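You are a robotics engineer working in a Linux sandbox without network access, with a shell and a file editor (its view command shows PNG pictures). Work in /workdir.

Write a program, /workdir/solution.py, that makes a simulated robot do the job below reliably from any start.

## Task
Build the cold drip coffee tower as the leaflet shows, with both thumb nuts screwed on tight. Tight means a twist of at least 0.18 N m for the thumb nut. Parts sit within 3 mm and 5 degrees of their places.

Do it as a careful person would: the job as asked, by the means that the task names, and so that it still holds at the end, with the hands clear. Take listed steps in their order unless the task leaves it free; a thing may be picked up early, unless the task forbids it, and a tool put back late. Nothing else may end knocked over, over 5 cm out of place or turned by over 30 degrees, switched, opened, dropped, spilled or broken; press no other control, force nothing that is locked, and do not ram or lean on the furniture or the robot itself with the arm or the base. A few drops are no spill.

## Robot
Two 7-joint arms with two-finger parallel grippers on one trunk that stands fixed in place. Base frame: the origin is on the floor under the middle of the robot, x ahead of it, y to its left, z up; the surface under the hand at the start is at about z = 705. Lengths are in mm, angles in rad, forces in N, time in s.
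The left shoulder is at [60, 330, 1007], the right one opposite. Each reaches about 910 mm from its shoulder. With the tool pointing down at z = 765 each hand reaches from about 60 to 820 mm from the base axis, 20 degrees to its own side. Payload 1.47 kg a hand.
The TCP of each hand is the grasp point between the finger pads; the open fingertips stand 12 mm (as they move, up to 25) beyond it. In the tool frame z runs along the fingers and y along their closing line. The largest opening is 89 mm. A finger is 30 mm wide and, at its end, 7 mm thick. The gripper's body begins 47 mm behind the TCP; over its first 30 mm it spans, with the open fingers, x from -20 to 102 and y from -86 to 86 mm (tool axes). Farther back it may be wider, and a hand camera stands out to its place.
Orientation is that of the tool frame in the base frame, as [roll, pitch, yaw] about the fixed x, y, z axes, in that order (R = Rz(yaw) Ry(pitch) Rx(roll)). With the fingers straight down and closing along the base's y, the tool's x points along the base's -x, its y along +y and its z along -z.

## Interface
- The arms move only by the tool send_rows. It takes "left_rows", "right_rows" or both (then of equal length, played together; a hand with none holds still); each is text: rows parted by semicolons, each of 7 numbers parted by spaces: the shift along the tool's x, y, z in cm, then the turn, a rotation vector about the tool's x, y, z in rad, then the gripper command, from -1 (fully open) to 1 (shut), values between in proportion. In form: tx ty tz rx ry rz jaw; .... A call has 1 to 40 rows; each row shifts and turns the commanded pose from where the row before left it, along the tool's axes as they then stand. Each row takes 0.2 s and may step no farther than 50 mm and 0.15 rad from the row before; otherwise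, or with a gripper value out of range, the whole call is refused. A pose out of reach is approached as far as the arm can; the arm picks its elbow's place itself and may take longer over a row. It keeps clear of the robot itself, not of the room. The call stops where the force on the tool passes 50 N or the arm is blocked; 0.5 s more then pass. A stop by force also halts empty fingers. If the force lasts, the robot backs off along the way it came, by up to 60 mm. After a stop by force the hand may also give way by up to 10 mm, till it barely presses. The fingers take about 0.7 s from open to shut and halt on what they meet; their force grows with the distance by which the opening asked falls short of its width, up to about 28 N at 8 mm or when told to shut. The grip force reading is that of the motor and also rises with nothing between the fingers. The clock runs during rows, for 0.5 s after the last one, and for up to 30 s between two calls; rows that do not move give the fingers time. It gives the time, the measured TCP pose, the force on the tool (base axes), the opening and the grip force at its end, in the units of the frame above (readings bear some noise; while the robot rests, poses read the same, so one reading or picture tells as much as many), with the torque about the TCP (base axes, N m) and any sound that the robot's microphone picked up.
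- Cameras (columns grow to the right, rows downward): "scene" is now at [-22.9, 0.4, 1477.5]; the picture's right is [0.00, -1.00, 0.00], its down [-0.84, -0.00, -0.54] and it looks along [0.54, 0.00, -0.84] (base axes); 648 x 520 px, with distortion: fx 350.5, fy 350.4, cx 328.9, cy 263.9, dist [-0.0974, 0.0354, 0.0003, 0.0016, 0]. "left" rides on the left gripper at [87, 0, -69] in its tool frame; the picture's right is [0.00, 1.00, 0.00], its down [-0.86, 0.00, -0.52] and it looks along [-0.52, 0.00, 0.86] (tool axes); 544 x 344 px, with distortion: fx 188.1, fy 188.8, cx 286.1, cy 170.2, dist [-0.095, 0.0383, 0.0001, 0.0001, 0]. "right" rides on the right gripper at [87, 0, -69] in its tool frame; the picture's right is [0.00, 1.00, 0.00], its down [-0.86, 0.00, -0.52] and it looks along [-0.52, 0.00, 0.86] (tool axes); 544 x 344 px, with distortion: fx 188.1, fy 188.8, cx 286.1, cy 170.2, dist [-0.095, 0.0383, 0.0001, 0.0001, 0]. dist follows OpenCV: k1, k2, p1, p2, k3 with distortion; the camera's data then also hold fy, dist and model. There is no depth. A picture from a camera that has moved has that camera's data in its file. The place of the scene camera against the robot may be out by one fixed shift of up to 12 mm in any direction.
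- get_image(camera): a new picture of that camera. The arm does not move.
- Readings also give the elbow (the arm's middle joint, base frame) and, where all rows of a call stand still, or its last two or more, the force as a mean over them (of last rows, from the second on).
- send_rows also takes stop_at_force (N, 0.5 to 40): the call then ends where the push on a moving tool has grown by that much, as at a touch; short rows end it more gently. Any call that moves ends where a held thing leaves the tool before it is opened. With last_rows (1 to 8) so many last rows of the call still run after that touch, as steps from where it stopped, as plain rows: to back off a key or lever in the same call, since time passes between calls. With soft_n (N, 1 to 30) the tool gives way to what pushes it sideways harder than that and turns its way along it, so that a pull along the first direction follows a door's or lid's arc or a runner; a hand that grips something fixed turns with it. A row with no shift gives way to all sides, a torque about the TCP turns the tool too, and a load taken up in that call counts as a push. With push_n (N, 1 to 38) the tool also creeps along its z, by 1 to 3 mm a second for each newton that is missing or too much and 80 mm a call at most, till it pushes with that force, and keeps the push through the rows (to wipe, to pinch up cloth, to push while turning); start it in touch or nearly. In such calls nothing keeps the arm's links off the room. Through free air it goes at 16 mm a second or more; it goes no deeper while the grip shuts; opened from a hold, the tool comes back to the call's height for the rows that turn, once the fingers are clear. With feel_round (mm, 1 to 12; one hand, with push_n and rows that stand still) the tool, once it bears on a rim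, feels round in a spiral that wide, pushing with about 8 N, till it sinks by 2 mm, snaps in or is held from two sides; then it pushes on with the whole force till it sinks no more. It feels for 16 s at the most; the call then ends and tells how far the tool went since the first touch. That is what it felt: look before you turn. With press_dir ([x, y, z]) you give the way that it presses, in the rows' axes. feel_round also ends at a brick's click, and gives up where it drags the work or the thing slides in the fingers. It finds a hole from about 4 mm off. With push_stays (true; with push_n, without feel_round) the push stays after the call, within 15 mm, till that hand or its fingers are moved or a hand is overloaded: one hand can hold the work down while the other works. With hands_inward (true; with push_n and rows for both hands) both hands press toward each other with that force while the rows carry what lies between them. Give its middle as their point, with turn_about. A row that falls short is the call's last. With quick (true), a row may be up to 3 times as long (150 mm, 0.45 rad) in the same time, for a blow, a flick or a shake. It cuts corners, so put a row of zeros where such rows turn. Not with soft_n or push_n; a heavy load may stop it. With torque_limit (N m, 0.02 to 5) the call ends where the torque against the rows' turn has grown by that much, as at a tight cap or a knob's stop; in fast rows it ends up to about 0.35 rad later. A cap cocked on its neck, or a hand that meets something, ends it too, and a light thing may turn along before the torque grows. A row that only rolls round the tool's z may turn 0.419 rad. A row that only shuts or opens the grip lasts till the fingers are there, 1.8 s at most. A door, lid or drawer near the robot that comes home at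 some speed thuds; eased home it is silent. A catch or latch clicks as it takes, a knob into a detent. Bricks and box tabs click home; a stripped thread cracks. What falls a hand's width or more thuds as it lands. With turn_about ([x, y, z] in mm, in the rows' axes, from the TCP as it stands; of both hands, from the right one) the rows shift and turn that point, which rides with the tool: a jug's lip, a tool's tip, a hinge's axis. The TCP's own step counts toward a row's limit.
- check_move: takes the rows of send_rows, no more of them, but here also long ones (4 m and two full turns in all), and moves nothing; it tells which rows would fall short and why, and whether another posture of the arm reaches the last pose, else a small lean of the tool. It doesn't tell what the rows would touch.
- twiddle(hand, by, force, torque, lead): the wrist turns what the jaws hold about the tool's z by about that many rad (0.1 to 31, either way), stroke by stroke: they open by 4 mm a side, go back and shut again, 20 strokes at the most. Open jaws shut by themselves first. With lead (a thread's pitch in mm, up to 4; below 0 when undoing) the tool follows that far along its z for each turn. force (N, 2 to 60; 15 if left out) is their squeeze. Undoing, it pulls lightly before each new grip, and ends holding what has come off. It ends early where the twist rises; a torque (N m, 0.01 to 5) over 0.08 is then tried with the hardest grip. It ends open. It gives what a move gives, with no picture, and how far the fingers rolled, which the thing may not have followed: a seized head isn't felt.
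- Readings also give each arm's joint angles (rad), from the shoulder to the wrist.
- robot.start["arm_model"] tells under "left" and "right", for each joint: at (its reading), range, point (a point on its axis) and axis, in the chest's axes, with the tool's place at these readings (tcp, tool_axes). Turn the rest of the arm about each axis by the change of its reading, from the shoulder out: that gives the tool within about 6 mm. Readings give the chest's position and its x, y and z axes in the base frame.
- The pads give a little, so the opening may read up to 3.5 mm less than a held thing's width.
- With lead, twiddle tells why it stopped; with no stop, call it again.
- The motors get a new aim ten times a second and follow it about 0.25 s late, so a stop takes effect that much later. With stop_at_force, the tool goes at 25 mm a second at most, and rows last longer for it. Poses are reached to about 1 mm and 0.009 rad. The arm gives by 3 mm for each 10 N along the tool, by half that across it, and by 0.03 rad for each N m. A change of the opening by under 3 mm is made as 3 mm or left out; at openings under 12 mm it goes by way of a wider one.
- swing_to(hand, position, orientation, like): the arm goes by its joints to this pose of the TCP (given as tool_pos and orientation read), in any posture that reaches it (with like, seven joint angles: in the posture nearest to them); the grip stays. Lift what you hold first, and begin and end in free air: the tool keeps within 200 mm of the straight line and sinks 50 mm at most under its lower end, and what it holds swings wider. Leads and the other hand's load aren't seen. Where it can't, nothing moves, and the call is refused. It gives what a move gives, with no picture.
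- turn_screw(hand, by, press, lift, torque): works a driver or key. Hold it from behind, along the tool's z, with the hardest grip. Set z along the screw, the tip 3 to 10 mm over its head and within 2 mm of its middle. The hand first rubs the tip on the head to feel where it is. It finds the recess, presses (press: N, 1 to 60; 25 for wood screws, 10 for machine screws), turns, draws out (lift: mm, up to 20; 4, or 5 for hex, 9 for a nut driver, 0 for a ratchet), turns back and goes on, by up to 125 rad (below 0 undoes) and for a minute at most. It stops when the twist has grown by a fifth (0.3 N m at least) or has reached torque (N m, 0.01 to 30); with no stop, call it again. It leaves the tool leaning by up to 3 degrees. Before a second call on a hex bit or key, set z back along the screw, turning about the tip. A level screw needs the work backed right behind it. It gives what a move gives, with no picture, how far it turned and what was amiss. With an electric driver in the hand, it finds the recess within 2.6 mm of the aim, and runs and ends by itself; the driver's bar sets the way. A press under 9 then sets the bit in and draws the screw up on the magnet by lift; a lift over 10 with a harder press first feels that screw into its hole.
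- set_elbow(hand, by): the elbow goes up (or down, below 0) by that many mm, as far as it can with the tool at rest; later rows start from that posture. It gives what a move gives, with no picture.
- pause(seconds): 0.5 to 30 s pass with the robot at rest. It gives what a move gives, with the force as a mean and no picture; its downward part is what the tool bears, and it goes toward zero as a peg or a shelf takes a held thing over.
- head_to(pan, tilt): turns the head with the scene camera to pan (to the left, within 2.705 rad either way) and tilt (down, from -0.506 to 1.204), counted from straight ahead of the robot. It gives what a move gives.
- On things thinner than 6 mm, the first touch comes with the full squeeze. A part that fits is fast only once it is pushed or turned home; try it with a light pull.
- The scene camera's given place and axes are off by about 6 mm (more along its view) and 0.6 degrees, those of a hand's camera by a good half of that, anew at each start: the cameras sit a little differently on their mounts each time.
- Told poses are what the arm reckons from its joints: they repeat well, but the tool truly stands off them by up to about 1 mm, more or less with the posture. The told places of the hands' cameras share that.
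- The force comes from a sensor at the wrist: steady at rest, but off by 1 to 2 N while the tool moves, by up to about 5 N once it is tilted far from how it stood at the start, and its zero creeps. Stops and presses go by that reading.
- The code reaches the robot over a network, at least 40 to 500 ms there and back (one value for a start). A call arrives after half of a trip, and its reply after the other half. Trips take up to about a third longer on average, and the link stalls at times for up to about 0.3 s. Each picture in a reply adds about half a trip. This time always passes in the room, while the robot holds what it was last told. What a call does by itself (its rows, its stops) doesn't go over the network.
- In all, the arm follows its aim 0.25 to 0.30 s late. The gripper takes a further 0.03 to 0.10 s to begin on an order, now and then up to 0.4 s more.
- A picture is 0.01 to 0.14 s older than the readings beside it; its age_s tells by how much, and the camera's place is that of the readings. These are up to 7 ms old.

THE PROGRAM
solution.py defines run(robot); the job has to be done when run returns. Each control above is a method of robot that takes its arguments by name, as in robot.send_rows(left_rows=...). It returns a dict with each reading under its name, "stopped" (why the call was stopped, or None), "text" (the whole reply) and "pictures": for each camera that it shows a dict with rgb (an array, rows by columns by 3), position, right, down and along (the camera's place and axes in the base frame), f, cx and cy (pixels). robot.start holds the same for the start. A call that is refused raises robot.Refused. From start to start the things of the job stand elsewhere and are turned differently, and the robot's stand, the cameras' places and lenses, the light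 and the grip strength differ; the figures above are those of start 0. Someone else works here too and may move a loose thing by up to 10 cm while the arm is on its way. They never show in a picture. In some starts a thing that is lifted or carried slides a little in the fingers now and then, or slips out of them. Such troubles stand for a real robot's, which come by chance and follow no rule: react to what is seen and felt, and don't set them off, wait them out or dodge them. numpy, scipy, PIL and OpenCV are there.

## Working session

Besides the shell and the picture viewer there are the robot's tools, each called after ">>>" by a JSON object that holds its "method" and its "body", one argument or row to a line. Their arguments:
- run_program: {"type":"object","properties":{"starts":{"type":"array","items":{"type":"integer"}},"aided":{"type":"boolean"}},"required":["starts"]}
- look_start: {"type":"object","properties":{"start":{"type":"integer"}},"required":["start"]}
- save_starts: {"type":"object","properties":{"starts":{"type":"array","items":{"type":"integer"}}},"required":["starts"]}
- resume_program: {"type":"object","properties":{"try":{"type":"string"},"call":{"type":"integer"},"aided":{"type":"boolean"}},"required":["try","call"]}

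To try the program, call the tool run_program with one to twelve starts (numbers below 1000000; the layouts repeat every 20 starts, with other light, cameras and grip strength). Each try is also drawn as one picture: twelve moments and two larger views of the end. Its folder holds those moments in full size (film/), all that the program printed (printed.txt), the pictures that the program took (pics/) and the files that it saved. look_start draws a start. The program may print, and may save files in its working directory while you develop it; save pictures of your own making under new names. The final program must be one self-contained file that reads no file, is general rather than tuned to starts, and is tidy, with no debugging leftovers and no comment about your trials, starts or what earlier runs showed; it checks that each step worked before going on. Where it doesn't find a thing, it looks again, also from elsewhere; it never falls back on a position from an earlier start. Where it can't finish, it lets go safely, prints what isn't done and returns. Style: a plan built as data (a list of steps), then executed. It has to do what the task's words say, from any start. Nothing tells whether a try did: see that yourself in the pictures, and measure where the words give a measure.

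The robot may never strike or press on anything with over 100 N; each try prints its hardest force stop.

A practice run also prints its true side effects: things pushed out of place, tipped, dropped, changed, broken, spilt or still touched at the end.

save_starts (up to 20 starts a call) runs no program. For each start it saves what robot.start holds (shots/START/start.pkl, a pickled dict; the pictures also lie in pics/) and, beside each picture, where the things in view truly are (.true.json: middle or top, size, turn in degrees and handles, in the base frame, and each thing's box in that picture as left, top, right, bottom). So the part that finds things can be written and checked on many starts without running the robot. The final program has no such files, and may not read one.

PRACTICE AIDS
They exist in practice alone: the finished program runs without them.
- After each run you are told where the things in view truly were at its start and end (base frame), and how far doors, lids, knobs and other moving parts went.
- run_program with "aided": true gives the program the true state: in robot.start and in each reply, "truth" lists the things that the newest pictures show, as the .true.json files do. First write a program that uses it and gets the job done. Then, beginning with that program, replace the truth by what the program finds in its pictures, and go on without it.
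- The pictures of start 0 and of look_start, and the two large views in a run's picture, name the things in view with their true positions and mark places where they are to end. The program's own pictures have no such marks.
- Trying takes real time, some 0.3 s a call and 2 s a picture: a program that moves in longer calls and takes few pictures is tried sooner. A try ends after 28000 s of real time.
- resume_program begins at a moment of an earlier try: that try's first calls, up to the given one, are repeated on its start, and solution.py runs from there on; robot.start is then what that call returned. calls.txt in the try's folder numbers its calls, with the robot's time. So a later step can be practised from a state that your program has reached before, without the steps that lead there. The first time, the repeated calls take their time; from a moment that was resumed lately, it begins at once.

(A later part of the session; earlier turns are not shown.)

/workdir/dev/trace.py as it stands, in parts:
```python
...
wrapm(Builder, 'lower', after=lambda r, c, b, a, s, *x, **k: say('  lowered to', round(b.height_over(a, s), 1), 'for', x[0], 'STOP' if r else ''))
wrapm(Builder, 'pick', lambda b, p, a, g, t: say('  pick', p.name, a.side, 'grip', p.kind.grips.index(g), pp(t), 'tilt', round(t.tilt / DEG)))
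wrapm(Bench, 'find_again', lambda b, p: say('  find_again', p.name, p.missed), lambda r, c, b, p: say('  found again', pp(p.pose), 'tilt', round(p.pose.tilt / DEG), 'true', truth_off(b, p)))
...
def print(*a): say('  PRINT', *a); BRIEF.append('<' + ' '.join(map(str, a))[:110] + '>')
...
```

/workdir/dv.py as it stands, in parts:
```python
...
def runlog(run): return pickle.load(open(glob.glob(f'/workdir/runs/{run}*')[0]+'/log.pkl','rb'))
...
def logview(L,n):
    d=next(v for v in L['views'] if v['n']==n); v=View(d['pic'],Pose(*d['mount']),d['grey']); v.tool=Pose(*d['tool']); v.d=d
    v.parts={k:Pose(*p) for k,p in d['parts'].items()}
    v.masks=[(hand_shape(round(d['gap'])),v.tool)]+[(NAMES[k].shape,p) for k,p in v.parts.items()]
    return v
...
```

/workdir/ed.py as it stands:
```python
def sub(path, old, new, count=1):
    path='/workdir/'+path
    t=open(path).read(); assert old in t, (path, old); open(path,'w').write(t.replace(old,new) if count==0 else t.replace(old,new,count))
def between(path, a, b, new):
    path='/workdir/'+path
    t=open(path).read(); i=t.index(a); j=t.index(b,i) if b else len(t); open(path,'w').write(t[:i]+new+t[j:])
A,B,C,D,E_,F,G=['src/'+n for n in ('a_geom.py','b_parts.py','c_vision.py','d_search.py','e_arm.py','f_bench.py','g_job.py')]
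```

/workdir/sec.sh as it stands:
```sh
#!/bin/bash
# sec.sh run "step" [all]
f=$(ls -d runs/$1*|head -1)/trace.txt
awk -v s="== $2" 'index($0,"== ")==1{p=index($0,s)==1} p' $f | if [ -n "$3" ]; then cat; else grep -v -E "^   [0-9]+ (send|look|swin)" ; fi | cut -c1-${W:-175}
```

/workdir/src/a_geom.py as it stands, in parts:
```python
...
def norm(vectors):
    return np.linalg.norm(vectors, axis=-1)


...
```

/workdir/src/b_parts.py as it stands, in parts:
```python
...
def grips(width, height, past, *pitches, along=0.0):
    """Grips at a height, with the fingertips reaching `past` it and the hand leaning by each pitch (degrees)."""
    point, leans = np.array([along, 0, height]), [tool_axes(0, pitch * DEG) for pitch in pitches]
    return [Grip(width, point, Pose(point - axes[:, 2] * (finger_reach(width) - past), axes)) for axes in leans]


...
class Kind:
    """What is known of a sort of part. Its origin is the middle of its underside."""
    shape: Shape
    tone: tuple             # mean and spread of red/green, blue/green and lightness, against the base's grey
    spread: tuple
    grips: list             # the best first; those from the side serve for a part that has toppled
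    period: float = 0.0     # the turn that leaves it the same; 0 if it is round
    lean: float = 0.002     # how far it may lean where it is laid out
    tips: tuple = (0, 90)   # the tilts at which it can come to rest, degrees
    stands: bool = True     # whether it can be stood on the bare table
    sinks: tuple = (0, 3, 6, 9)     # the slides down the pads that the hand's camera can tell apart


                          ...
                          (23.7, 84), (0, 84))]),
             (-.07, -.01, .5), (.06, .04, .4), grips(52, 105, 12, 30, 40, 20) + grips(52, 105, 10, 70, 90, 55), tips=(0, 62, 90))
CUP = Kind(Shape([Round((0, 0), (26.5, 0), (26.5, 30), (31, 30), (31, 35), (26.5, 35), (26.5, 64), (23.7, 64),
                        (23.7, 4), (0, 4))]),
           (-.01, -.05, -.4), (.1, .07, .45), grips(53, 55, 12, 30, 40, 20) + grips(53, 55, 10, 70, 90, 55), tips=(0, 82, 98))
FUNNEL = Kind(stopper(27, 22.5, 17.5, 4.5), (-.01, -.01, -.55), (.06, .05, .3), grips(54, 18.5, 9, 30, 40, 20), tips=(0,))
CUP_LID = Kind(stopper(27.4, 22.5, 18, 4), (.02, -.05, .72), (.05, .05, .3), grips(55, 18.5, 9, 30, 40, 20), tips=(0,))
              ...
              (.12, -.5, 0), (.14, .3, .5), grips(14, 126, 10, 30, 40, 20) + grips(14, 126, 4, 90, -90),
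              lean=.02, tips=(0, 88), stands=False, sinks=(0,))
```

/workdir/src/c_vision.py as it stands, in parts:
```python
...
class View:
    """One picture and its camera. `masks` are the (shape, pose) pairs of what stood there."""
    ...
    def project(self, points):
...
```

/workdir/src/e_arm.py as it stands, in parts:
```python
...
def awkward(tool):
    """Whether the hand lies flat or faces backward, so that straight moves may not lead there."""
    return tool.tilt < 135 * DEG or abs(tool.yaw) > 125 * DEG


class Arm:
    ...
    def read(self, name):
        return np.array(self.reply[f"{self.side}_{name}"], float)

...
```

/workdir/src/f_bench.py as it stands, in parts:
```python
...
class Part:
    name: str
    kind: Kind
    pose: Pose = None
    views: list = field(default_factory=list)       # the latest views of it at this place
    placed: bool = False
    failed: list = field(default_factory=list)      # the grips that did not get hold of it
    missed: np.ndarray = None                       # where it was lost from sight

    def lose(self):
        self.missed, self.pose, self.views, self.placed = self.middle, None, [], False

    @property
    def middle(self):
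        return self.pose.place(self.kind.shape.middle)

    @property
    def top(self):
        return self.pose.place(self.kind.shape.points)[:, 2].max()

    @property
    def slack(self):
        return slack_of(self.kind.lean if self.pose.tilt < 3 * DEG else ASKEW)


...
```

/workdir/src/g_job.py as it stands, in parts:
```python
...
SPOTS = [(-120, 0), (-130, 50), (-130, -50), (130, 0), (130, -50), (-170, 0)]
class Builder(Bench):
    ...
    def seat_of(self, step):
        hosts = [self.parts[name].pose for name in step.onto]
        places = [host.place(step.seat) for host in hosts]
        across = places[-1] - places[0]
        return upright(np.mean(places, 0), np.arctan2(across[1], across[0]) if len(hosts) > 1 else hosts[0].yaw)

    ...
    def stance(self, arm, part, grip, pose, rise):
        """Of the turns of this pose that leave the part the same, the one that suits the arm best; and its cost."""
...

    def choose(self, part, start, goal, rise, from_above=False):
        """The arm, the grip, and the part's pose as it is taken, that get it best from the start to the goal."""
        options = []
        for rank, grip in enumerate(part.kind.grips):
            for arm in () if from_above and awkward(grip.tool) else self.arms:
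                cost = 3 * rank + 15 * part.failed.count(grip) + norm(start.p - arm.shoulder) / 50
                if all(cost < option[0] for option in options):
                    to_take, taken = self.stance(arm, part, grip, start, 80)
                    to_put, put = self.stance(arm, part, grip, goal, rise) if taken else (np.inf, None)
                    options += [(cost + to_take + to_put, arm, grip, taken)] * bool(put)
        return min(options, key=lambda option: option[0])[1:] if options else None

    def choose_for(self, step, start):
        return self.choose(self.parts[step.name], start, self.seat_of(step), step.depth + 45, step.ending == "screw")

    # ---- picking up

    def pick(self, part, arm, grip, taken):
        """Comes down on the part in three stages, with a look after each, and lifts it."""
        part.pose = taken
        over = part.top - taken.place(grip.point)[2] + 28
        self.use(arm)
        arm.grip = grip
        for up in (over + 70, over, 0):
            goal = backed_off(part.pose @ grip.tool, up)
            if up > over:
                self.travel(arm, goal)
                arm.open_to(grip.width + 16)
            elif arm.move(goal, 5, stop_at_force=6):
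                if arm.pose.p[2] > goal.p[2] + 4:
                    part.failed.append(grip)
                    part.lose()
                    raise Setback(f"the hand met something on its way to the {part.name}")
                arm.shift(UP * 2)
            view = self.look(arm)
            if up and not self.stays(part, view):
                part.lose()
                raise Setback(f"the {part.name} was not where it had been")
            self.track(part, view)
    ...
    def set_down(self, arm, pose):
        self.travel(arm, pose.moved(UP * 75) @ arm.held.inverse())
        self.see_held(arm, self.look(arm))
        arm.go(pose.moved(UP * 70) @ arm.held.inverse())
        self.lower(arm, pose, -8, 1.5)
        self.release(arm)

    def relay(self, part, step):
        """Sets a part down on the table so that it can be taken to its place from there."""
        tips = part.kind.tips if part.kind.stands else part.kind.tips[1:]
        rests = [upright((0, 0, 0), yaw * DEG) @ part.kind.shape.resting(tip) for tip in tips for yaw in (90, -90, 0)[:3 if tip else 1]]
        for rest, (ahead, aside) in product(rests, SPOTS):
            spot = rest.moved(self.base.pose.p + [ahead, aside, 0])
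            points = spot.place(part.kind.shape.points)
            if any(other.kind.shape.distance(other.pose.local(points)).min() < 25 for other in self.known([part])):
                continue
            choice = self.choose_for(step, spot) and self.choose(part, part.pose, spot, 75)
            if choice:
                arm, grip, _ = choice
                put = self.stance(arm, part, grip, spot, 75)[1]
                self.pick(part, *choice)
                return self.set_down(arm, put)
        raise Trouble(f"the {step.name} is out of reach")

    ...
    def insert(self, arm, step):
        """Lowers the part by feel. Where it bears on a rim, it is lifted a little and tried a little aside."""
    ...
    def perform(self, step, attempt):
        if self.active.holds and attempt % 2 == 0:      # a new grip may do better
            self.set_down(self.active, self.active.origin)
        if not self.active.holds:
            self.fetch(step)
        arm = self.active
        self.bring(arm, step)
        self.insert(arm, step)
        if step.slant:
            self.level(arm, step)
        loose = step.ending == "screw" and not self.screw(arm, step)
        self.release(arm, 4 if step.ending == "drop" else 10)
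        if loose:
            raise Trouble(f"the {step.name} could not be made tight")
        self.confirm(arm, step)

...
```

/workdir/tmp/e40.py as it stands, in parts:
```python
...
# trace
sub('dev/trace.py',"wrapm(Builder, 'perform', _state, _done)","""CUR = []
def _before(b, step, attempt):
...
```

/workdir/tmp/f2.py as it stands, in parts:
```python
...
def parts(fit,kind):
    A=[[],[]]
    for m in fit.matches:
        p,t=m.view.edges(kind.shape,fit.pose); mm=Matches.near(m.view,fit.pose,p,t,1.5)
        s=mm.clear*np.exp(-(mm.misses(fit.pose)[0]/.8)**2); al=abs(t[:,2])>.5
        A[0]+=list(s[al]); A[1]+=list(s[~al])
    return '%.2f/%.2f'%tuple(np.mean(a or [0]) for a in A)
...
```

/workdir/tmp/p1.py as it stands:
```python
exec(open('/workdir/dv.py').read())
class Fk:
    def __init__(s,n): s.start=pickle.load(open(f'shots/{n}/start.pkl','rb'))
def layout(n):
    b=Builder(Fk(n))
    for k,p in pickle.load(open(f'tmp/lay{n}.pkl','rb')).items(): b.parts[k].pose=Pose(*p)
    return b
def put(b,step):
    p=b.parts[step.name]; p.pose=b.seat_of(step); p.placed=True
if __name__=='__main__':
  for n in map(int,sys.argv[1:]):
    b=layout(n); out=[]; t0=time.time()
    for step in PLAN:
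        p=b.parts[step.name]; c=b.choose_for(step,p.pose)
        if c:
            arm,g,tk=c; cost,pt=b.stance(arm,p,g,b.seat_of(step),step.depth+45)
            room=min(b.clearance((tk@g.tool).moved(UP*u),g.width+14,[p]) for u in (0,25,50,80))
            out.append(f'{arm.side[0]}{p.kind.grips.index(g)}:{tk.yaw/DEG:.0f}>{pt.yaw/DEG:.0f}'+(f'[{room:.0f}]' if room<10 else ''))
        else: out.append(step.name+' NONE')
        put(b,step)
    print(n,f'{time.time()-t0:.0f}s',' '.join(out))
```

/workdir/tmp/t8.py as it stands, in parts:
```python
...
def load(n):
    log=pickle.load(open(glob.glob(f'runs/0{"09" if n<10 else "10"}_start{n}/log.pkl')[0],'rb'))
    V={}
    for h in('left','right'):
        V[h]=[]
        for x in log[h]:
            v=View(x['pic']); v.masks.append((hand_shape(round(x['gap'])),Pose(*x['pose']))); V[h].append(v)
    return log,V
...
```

View /workdir/runs/032_start107/film.png

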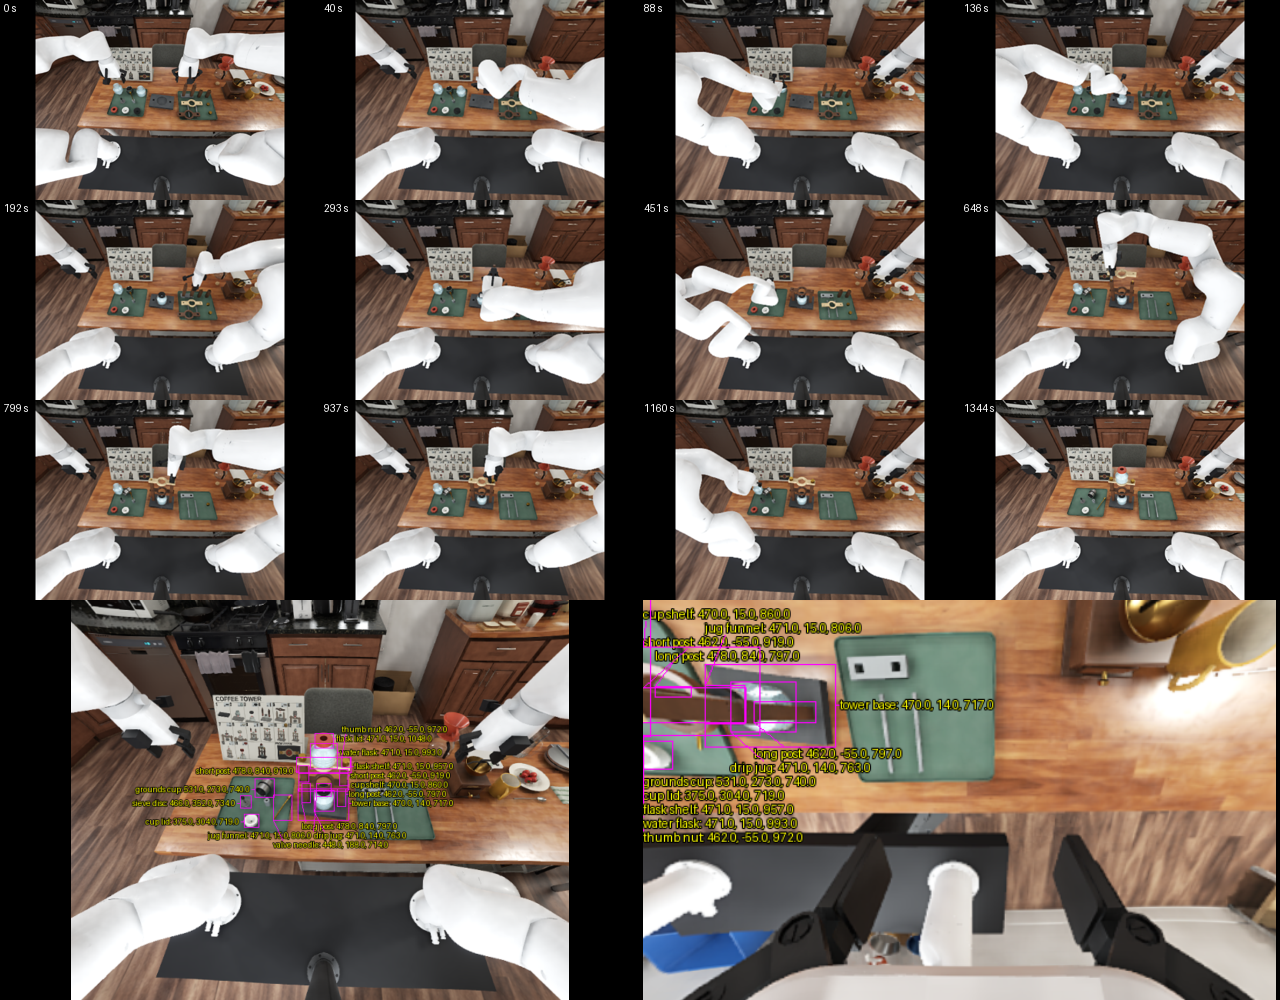

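```bash
cd /workdir; W=150; export W; ./sec.sh 032 "first long post" | tail -n +8; ./sec.sh 032 "first thumb nut" | tail -n +8; ./sec.sh 032 "water flask" | tail -n +8
```

```text
  PRINT first long post: toppled
  find_again first long post [ 515.6 -241.4  861.4]
  found again [ 481.6 -244.   741. ] y-105.9 t[-55.1 -15.6] tilt 89 true [ 0.5  1.3 -2.1] 90
  pick first long post left grip 3 [ 481.6 -244.   741. ] y-105.9 t[-55.1 -15.6] tilt 89
  stays True [0.48] 0.07
  track first long post moved [0.9 0.1 0.2] [ 482.5 -243.9  741.2] y-84.1 t[-55.3 -15.1] true [-0.1  0.5 -0.7] 90
  stays True [0.27] 0.04
  track first long post moved [0.5 0.6 0.2] [ 483.  -243.3  741.4] y-80.1 t[-55.3 -15.1] true [-0.6 -0.  -0.5] 90
  track first long post moved [0.2 0.3 0.1] [ 483.2 -243.   741.4] y-85.2 t[-55.2 -15.2] true [-0.9 -0.2 -0.7] 90
  PRINT first long post: the left arm finds no free way
  set_down [ 483.6 -242.8  741.5] y-86.8 t[-55.4 -14.7]
  held d [0. 0. 0.] [0. 0. 0.] is [ 483.4 -241.7  816. ] y-86.8 t[-55.4 -14.7] 0.68 0.69  true [-0.9 -1.1 -0.2] 90
  lowered to -0.3 for -8 STOP
  pick first long post right grip 4 [ 484.9 -243.9  741.3] y-86.8 t[-55.4 -14.7] tilt 90
  stays True [0.5] 0.08
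  track first long post moved [ 1.1 -1.2 -0.1] [ 486.  -245.1  741.2] y14.6 t[-55.4 -14.5] true [-2.4  0.   2.7] 90
  stays True [0.36] 0.02
  track first long post moved [-1.5 -0.2 -0.2] [ 484.4 -245.4  740.9] y53.9 t[-55.4 -14.6] true [-0.9  0.3  1.2] 90
  track first long post moved [ 0.2 -0.1 -0.4] [ 484.7 -245.4  740.6] y24.1 t[-55.4 -14.6] true [-1.1  0.3  1.2] 90
  held d [0. 0. 0.] [0. 0. 0.] is [462.9 -55.1 775. ] y-6.6 t[-0.  -0.1] 0.46 0.49  true [-0.9  2.2  1.8] 0
  seat d [-0.   0.1  0.1] [462.8 -55.  715.5] y83.5 t[0. 0.] 
  held d [0. 0. 0.] [0. 0. 0.] is [463.2 -54.5 749.4] y-6.7 t[ 0.  -0.1] 0.44 0.47  true [-0.3  1.6  2.4] 0
  seat d [-0.  -0.1  0. ] [462.8 -55.  715.6] y83.5 t[0. 0.] 
  held d [0. 0. 0.] [0. 0. 0.] is [462.  -54.6 737.6] y-6.1 t[-0.  -0.1] 0.44 0.47  true [-1.   1.7  2.2] 0
  seat d [0. 0. 0.] [462.8 -55.  715.6] y83.5 t[0. 0.] 
  lined up, off [ 0.4  0.3 -0.1]
  lowered to 11.8 for -5.0 STOP
  held d [0. 0. 0.] [0. 0. 0.] is [463.  -54.6 732. ] y-6.2 t[ 0.  -0.1] 0.42 0.44  true [-0.1  1.8  2.7] 0
  lined up, off [0.5 0.4 0.6]
  lowered to 11.5 for -5.0 STOP
  held d [0. 0. 0.] [0. 0. 0.] is [462.5 -54.5 732.5] y-6.2 t[-0.  -0.1] 0.41 0.43  true [-0.5  1.6  2.3] 0
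  lined up, off [-0.1  0.5 -0.6]
  lowered to 9.8 for -5.0 STOP
  held d [0. 0. 0.] [0. 0. 0.] is [462.8 -55.7 729.3] y-6.2 t[-0.1 -0. ] 0.4 0.43  true [-0.7  1.8  1.5] 0
  lined up, off [-0.2  0.6 -0.4]
  lowered to -1.9 for -5.0 STOP
  placed [461.9 -56.3 715.6] y-6.5 t[0. 0.] off [-1.  -1.3  0. ] [0.25] true [ 0.1  1.3 -0.9] 0
  PRINT first thumb nut: toppled
  find_again first thumb nut [ 389.9 -377.6  781.4]
  found again [ 393.7 -375.1  716.4] y-179.1 t[-57.2  -1. ] tilt 87 true [1.3 0.2 5.2] 90
  pick first thumb nut right grip 1 [ 393.7 -375.1  716.4] y-179.1 t[-57.2  -1. ] tilt 87
  stays True [0.44] 0.39
  track first thumb nut moved [ 0.3 -0.2 -0.1] [ 394.1 -375.3  716.3] y-178.8 t[-57.2  -3.1] true [0.9 0.8 5.4] 90
  stays True [0.19] 0.22
  track first thumb nut moved [-0.3  0.7  0.4] [ 393.8 -374.6  716.7] y-175.8 t[-56.8  -6.4] true [1.1 0.6 4.8] 90
  track first thumb nut moved [0.5 0.4 0.3] [ 394.3 -374.3  717. ] y-175.0 t[-56.6  -8.1] true [0.6 0.5 4.4] 90
  set_down [350.3  13.6 705.4] y30.0 t[0. 0.]
  held d [0. 0. 0.] [0. 0. 0.] is [349.9  13.9 780.4] y30.2 t[-0.1 -0. ] 0.63 0.63  true [-3.9 -0.9  0.6] 4
  lowered to 0.1 for -8 STOP
  pick first thumb nut right grip 0 [348.1  12.3 705.6] y45.3 t[-0.1 -0.1] tilt 0
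  stays True [0.47] 0.51
  track first thumb nut moved [-3. -2.  0.] [345.1  10.3 705.6] y45.2 t[-0.1 -0.1] true [-0.1  0.7 -0.6] 0
  stays True [0.46] 0.46
  track first thumb nut moved [ 0.2 -0.   0. ] [345.4  10.2 705.6] y45.2 t[-0.1 -0. ] true [-0.4  0.8 -0.6] 0
  track first thumb nut moved [-0.1  0.1  0.1] [345.3  10.3 705.8] y45.0 t[-0.1 -0. ] true [-0.3  0.7 -0.8] 0
  held d [0. 0. 0.] [0. 0. 0.] is [ 397.8  -82.1 1017.2] y22.1 t[ 0.2 -0.2] 0.61 0.62  true [ 0.1  1.1 -1.2] 0
  seat d [-0.8  1.2  0. ] [462.  -54.6 962.8] y-7.8 t[0. 0.] 
  held d [0. 0. 0.] [0. 0. 0.] is [462.5 -54.3 993.3] y22.3 t[-0.1 -0. ] 0.59 0.61  true [-0.5  1.3 -0.3] 0
  seat d [ 0.5 -0.4 -0. ] [462.5 -55.1 962.8] y-9.4 t[0. 0.] 
  held d [0. 0. 0.] [0. 0. 0.] is [461.9 -55.4 980.7] y22.3 t[-0.1 -0. ] 0.61 0.62  true [ 0.1  1.4 -0.7] 0
  seat d [ 0.1 -0.1 -0. ] [462.6 -55.2 962.7] y-10.1 t[0. 0.] 
  lined up, off [-0.5  0.1 -0.3]
  lowered to 7.8 for -5.0 STOP
  placed [462.3 -55.9 962.9] y8.2 t[ 0. -0.] off [-0.3 -0.7  0.2] [0.55] true [-0.3  0.9  0.1] 0
  PRINT water flask: toppled
  find_again water flask [560.7 362.6 850.4]
  found again [512.6 374.4 728.1] y64.2 t[23.  44.9] tilt 62 true [-0.5 -0.1  1.2] 62
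  pick water flask left grip 0 [512.6 374.4 728.1] y64.2 t[23.  44.9] tilt 62
  stays True [0.48] 0.1
  track water flask moved [ 0.1 -0.1  0.3] [512.7 374.3 728.4] y64.1 t[23.  44.7] true [-0.6  0.2  0.7] 62
  stays True [0.47] 0.09
  track water flask moved [-0.1  0.   0.3] [512.6 374.3 728.7] y64.1 t[23.1 44.7] true [-0.5  0.2  0.4] 62
  track water flask moved [-0.   0.1  0.3] [512.6 374.3 729. ] y64.1 t[23.1 44.7] true [-0.6  0.1  0.2] 62
  held d [0. 0. 0.] [0. 0. 0.] is [ 404.4   39.3 1007.1] y-21.4 t[0.2 0.1] 0.56 0.56  true [ 0.4  0.6 -0.1] 1
  seat d [-0.1  0.6  0.3] [470.2  14.5 942. ] y83.5 t[0. 0.] 
  held d [0. 0. 0.] [0. 0. 0.] is [470.8  15.2 983.1] y-21.3 t[ 0.  -0.1] 0.56 0.56  true [ 1.1 -0.1 -0.1] 1
  seat d [0.  0.1 0.2] [470.2  14.7 942.2] y83.5 t[0. 0.] 
  held d [0. 0. 0.] [0. 0. 0.] is [470.3  14.4 971.4] y-21.3 t[ 0.  -0.1] 0.56 0.56  true [ 0.7  0.7 -0.4] 1
  seat d [-0.2  0.4 -0.2] [470.   15.1 942. ] y83.4 t[0. 0.] 
  lined up, off [ 0.7 -0.7  0.3]
  lowered to -0.8 for -5.0 STOP
  placed [470.   15.4 941.2] y-21.1 t[-0.1  0.1] off [-0.1  0.3 -0.8] [0.47] true [ 1.1 -0.5 -0.2] 0
```

```bash
cd /workdir && cat > tmp/v2.py <<'EOF'
exec(open('/workdir/dv.py').read())
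L=runlog('032')
def crop(n,c,h,s):
    v=logview(L,n); c=v.project(np.array(c,float)).astype(int); im=np.clip(v.image,0,255).astype(np.uint8)[:,:,::-1]
    im=cv2.copyMakeBorder(im,200,200,200,200,0)[c[1]+200-h:c[1]+200+h,c[0]+200-h:c[0]+200+h]
    return cv2.resize(im,(s,s),interpolation=cv2.INTER_CUBIC)
def looks(name):
    n0=L['states'][name]['n']; n1=min([s['n'] for s in L['states'].values() if s['n']>n0]+[9999])
    return [v['n'] for v in L['views'] if n0<v['n']<=n1]
a=looks('first thumb nut'); print(a)
r1=np.hstack([crop(n,(386,-375,722),40,240) for n in a[4:9]]); r2=np.hstack([crop(n,(386,-375,722),50,240) for n in a[9:11]]+[crop(a[11],(346,13,790),50,240)]+[crop(n,(346,11,714),50,240) for n in a[13:15]])
r3=np.hstack([crop(looks('grounds cup')[-1],(531,273,740),110,600),crop(looks('valve needle')[-1],(448,188,714),110,600)])
cv2.imwrite('tmp/v1.png',np.vstack([r1,r2,r3]))
EOF
python3 tmp/v2.py; cat tmp/p3.py tmp/p4.py
```

```text
[418, 420, 422, 424, 434, 436, 438, 443, 445, 447, 449, 454, 464, 466, 468, 470, 474, 477, 480, 571]
exec(open('/workdir/tmp/p1.py').read().split("if __name__")[0])
class Got(Exception): pass
def pk(s,part,arm,grip,taken): raise Got(f'{arm.side[0]}{part.kind.grips.index(grip)}')
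Builder.pick=pk
res={}
for n in map(int,sys.argv[1:]):
    rng=np.random.default_rng(n); b=layout(n)
    for step in PLAN:
        p=b.parts[step.name]; home=p.pose
        for rep in range(2 if len(p.kind.tips)>1 else 0):
            for _ in range(100):
                yaw=rng.uniform(-np.pi,np.pi); r=rng.uniform(30,90); a=yaw+rng.normal(0,.5)
                P=upright((*(home.p[:2]+r*np.array([np.cos(a),np.sin(a)])),b.base.pose.p[2]+4),yaw)@p.kind.shape.resting(p.kind.tips[-1])
                if all(o.kind.shape.distance(o.pose.local(P.place(p.kind.shape.points))).min()>2 for o in b.known([p])): break
            p.pose=P; t0=time.time(); c=b.choose_for(step,P)
            if c: r=f'{c[0].side[0]}{p.kind.grips.index(c[1])}'
            else:
                try: b.relay(p,step)
                except Got as e: r='R'+str(e)
                except Trouble: r=f'X({n},{yaw/DEG:.0f})'
            res.setdefault(step.name,[]).append(r+('!' if time.time()-t0>15 else ''))
        put(b,step)
for k,v in res.items(): print(f'{k:18s}',' '.join(v))
exec(open('/workdir/tmp/p1.py').read().split("if __name__")[0])
def why(b,arm,part,grip,pose,rise):
    floor=min(pose.place(part.kind.shape.points)[:,2].min(),b.base.pose.p[2]+4)
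    near=[part]+[o for o in b.known() if o.placed and norm((o.pose.p-pose.p)[:2])<10]; s=''
    for spin in np.arange(0,2*np.pi-.01,part.kind.period or 30*DEG):
        tool=pose@upright((0,0,0),spin)@grip.tool
        if tool.place(hand_shape(round(grip.width),True).points)[:,2].min()<floor: s+='f'; continue
        if min(b.clearance(tool.moved(UP*u),grip.width+14,near) for u in (0,25,50,80))<=0: s+='c'; continue
        if any(arm.posture(tool.moved(UP*u)) is None for u in (0,rise)): s+='k'; continue
        s+='+' if all(b.reaches(arm,tool.moved(UP*u),near) for u in (0,rise)) else 'w'
    return s
for n in map(int,sys.argv[1:]):
    b=layout(n); print('layout',n,ps(b.base.pose))
    for step in PLAN:
        p=b.parts[step.name]
        for i,g in enumerate(p.kind.grips):
            if not awkward(g.tool): continue
            spot=upright(b.base.pose.p+[-120,0,0])@p.kind.shape.resting(0)
            lie=[upright((*p.pose.p[:2],709),y*DEG)@p.kind.shape.resting(p.kind.tips[-1]) for y in (0,90,180,270)]
            print(f'{step.name:18s}',i,'seat',[why(b,a,p,g,b.seat_of(step),step.depth+45) for a in b.arms],'spot',[why(b,a,p,g,spot,75) for a in b.arms],'lie',[why(b,b.arms[int(p.pose.p[1]<b.base.pose.p[1])],p,g,P,80).replace('f','') for P in lie])
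        put(b,step)
```

View /workdir/tmp/v1.png

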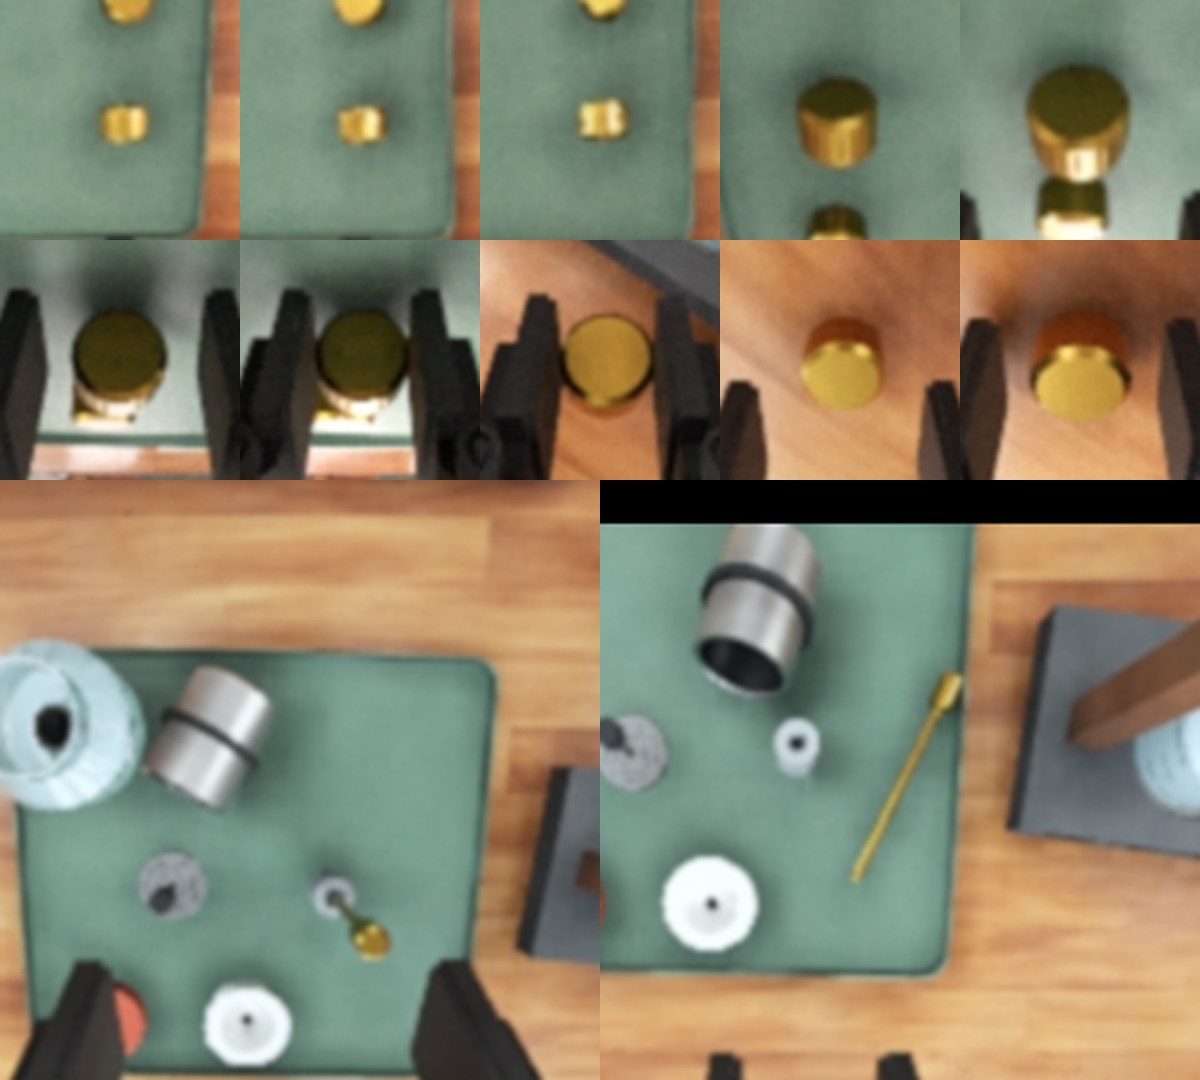

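```bash
cd /workdir && cat > tmp/e46.py <<'EOF'
import sys; sys.path.insert(0,'/workdir')
from ed import *
sub(B,'''    sinks: tuple = (0, 3, 6, 9) ''','''    shifts: tuple = ()      # grips that serve only to lay it somewhere else
    sinks: tuple = (0, 3, 6, 9) ''')
sub(B,"grips(52, 105, 10, 70, 90, 55), tips=(0, 62, 90))","grips(52, 105, 10, 70, 90, 55),\n             tips=(0, 62, 90), shifts=grips(47, 8, 10, 110, -110, 130))")
sub(B,"grips(53, 55, 10, 70, 90, 55), tips=(0, 82, 98))","grips(53, 55, 10, 70, 90, 55),\n           tips=(0, 82, 98), shifts=grips(53, 8, 10, 90, -90, 120) + grips(62, 32, 10, 90, -90))")
sub(B,"lean=.02, tips=(0, 88), stands=False, sinks=(0,))","lean=.02, tips=(0, 88), stands=False, shifts=grips(6, 85, 2, 88, -88) + grips(6, 45, 2, 88, -88), sinks=(0,))")
between(G,'    def choose(self','    # ---- picking up','''    def choose(self, part, grips, start, goal, rise):
        """The arm, the grip, and the part's pose as it is taken, that get it best from the start to the goal."""
        options = []
        for (rank, grip), arm in product(enumerate(grips), self.arms):
            cost = 3 * rank + norm(start.p - arm.shoulder) / 50 + 12 * part.failed.count(grip) + 4 * part.failed.count(arm)
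            if all(cost < option[0] for option in options):
                to_take, taken = self.stance(arm, part, grip, start, 80)
                to_put, put = self.stance(arm, part, grip, goal, rise) if taken else (np.inf, None)
                options += [(cost + to_take + to_put, arm, grip, taken)] * bool(put)
        return min(options, key=lambda option: option[0])[1:] if options else None

    def choose_for(self, step, start):
        usable = [grip for grip in step.kind.grips if step.ending != "screw" or not awkward(grip.tool)]
        return self.choose(self.parts[step.name], usable, start, self.seat_of(step), step.depth + 45)

''')
sub(G,'self.choose(part, part.pose, spot, 75)','self.choose(part, [*part.kind.grips, *part.kind.shifts], part.pose, spot, 75)')
sub(G,'part.failed.append(grip)','part.failed += [arm, grip]',0)
sub(G,'''            self.set_down(self.active, self.active.origin)
        if not self.active.holds:''','''            self.active.holds.failed += [self.active, self.active.grip]
            self.set_down(self.active, self.active.origin)
        if not self.active.holds:''')
sub(F,'# the grips that did not get hold of it','# the arms and grips that did not do with it')
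sub('dev/trace.py',"p.kind.grips.index(g)","[*p.kind.grips, *p.kind.shifts].index(g)")
sub('tmp/p3.py',"part.kind.grips.index(grip)","[*part.kind.grips,*part.kind.shifts].index(grip)")
EOF
python3 tmp/e46.py; (OMP_NUM_THREADS=1 python3 tmp/p3.py 0 2 4 6 8 10 > tmp/f1a.txt & OMP_NUM_THREADS=1 python3 tmp/p3.py 11 13 15 17 19 7 > tmp/f1b.txt; wait; cat tmp/f1a.txt tmp/f1b.txt)
cat > tmp/v3.py <<'EOF'
exec(open('/workdir/dv.py').read())
ims=[]
B=[(json.load(open(f'shots/{n}/pics/000_scene.true.json'))['things'],n) for n in range(20)]
B=sorted((next(t['centre'] for t in T if t['name']=='tower base'),n) for T,n in B); print([(n,c[0]) for c,n in B])
for c,n in B[:3]+B[-1:]:
    v=View(pickle.load(open(f'shots/{n}/start.pkl','rb'))['pictures']['scene']); im=np.clip(v.image,0,255).astype(np.uint8)[:,:,::-1].copy()
    for x in (150,200,250,300): cv2.polylines(im,[v.project(np.array([[x,y,705.] for y in range(-300,301,50)])).astype(np.int32)],False,(255,0,255))
    for s in SPOTS: cv2.circle(im,tuple(v.project(np.array([c[0]+s[0],c[1]+s[1],705.])).astype(int)),3,(255,0,0),-1)
    ims.append(im[110:430,70:590])
cv2.imwrite('tmp/v1.png',np.vstack([np.hstack(ims[:2]),np.hstack(ims[2:])]))
EOF
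python3 tmp/v3.py
```

```text
drip jug           l3 l3 l3 l3 r4 l3 l3 l4 l3 l3 X(10,164) l3
first long post    r3 r3 r3 r3 r4 X(4,159) X(6,93) r3 r3 r3 X(10,164) r4
second long post   X(0,173) r3 r4 r3 r4 Rr9 Rr9 r3 r3 r3 r4 r3
grounds cup        l3 l3 l4 l4 l4 l4 l3 Rr8 l3 l3 Rl7 Rl8
sieve disc         X(0,34) l2 X(2,70) X(2,126) X(4,-102) X(4,-111) l2 X(6,69) X(8,176) X(8,-18) X(10,-131) X(10,-58)
first short post   X(0,-94) r7 r3 r3 r3 r3 r3 r3 r3 r3 r4 X(10,48)
second short post  r3 r3 r3 r3 r4 r4 r3 r3 r3 r3 X(10,96) r3
first thumb nut    X(0,29) Rr1 Rr1 Rr1 X(4,-38) Rr1 Rr1 Rr1 Rr1 Rr1 Rr1 Rr1
second thumb nut   Rr1 Rr1 Rr1 Rr1 Rr1 Rr1 Rr1 X(6,175) Rl1 Rr1 Rr1 Rr1
water flask        r1 l1 l4 l4 l3 l4 l3 l1 l4 l3 l3 l4
valve needle       l3 l3 l3 l3 r3 l3 l3 l3 Rl6 l4 l3 l3
drip jug           l5 l1 l5 l3 l3 l1 l4 l4 l4 l3 l3 l4
first long post    r4 r3 Rr8 Rr9 Rr8 X(15,20) X(17,-89) X(17,179) r7 r3 r3 r3
second long post   Rr8 Rr8 r4 Rr9 Rr8 Rr8 Rr8 r7 r4 r4 r4 r3
grounds cup        Rl7 l4 Rl7 l3 Rl8 l4 l4 l3 Rl8 X(19,164)! Rl8 l3
sieve disc         l2 X(11,-12) l2 X(13,11) X(15,-91) X(15,-86) X(17,57) X(17,-80) X(19,16) l2 X(7,-111) X(7,-47)
first short post   r7 r3 r4 r4 r4 r4 r3 X(17,-118) r4 r3 r3 r3
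second short post  r3 r3 r3 r3 r4 r6 r4 r3 r4 r3 r3 r3
first thumb nut    Rr1 Rr1 Rr1 X(13,-27) Rr1 X(15,149) Rr1 X(17,-150) Rr1 X(19,50) Rr1 Rr1
second thumb nut   Rr1 Rr1 Rr1 Rr1 Rr1 Rr1 Rr1 Rr1 Rr1 Rr1 Rr1 Rr1
water flask        l1 l4 l3 l1 l1 l4 l4 l4 l3 l3 l4 l3
valve needle       l3 l3 l3 l3 Rl6 l3 l3 Rl6 l3 l3 l3 l3
[(8, 425.0), (5, 426.0), (18, 442.0), (6, 446.0), (16, 452.0), (1, 460.0), (0, 462.0), (7, 470.0), (19, 484.0), (3, 491.0), (4, 495.0), (2, 503.0), (14, 504.0), (12, 534.0), (10, 544.0), (17, 553.0), (13, 566.0), (11, 572.0), (15, 573.0), (9, 575.0)]
```

View /workdir/tmp/v1.png

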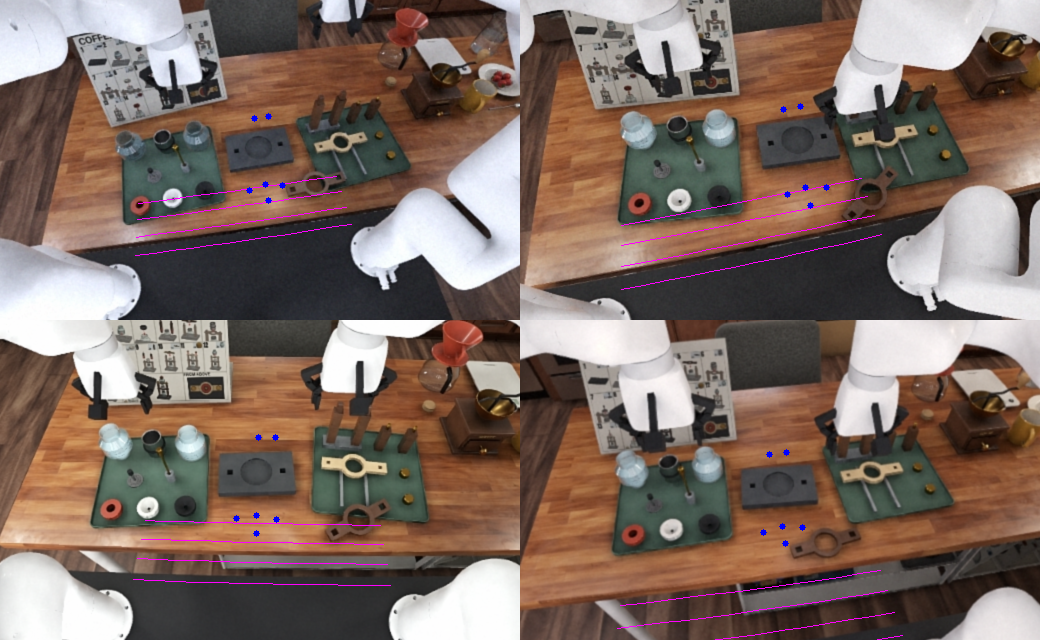

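```bash
cd /workdir; ls; wc -l src/*.py; cat build.py; ls tries 2>/dev/null | tail -5
```

```text
build.py
dev
dev_motion.py
dv.py
ed.py
lib.py
mont.py
pics
runs
sec.sh
shots
solution.py
src
src_024
start0
tmp
  227 src/a_geom.py
   89 src/b_parts.py
  166 src/c_vision.py
  135 src/d_search.py
  153 src/e_arm.py
  277 src/f_bench.py
  380 src/g_job.py
 1427 total
import glob,sys,pickle,numpy as np
parts=sorted(glob.glob('/workdir/src/[a-z]_*.py'))
text=''.join(open(f).read() for f in parts)
def pl(x):
    if isinstance(x,dict): return {k:pl(v) for k,v in x.items()}
    if isinstance(x,(list,tuple)): return [pl(v) for v in x]
    return x.tolist() if hasattr(x,'tolist') else x
for extra in sys.argv[1:]:
    if ':' in extra:      # run:first step[:last step]
        run,name,*last=extra.split(':'); d=glob.glob(f'/workdir/runs/{run}*')[0]; L=pickle.load(open(d+'/log.pkl','rb'))
        text+=f'\nRESUME = {(name,pl(L["states"][name]),pl(L["model"]))!r}\nLAST = {(last or [None])[0]!r}\n'; print('resume',d.split('/')[-1],'call',L['states'][name]['n'])
    else: text+='\n\n'+open('/workdir/dev/'+extra+'.py').read()
compile(text,'solution.py','exec')
open('/workdir/solution.py','w').write(text); print(len(text.splitlines()),'lines')
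```

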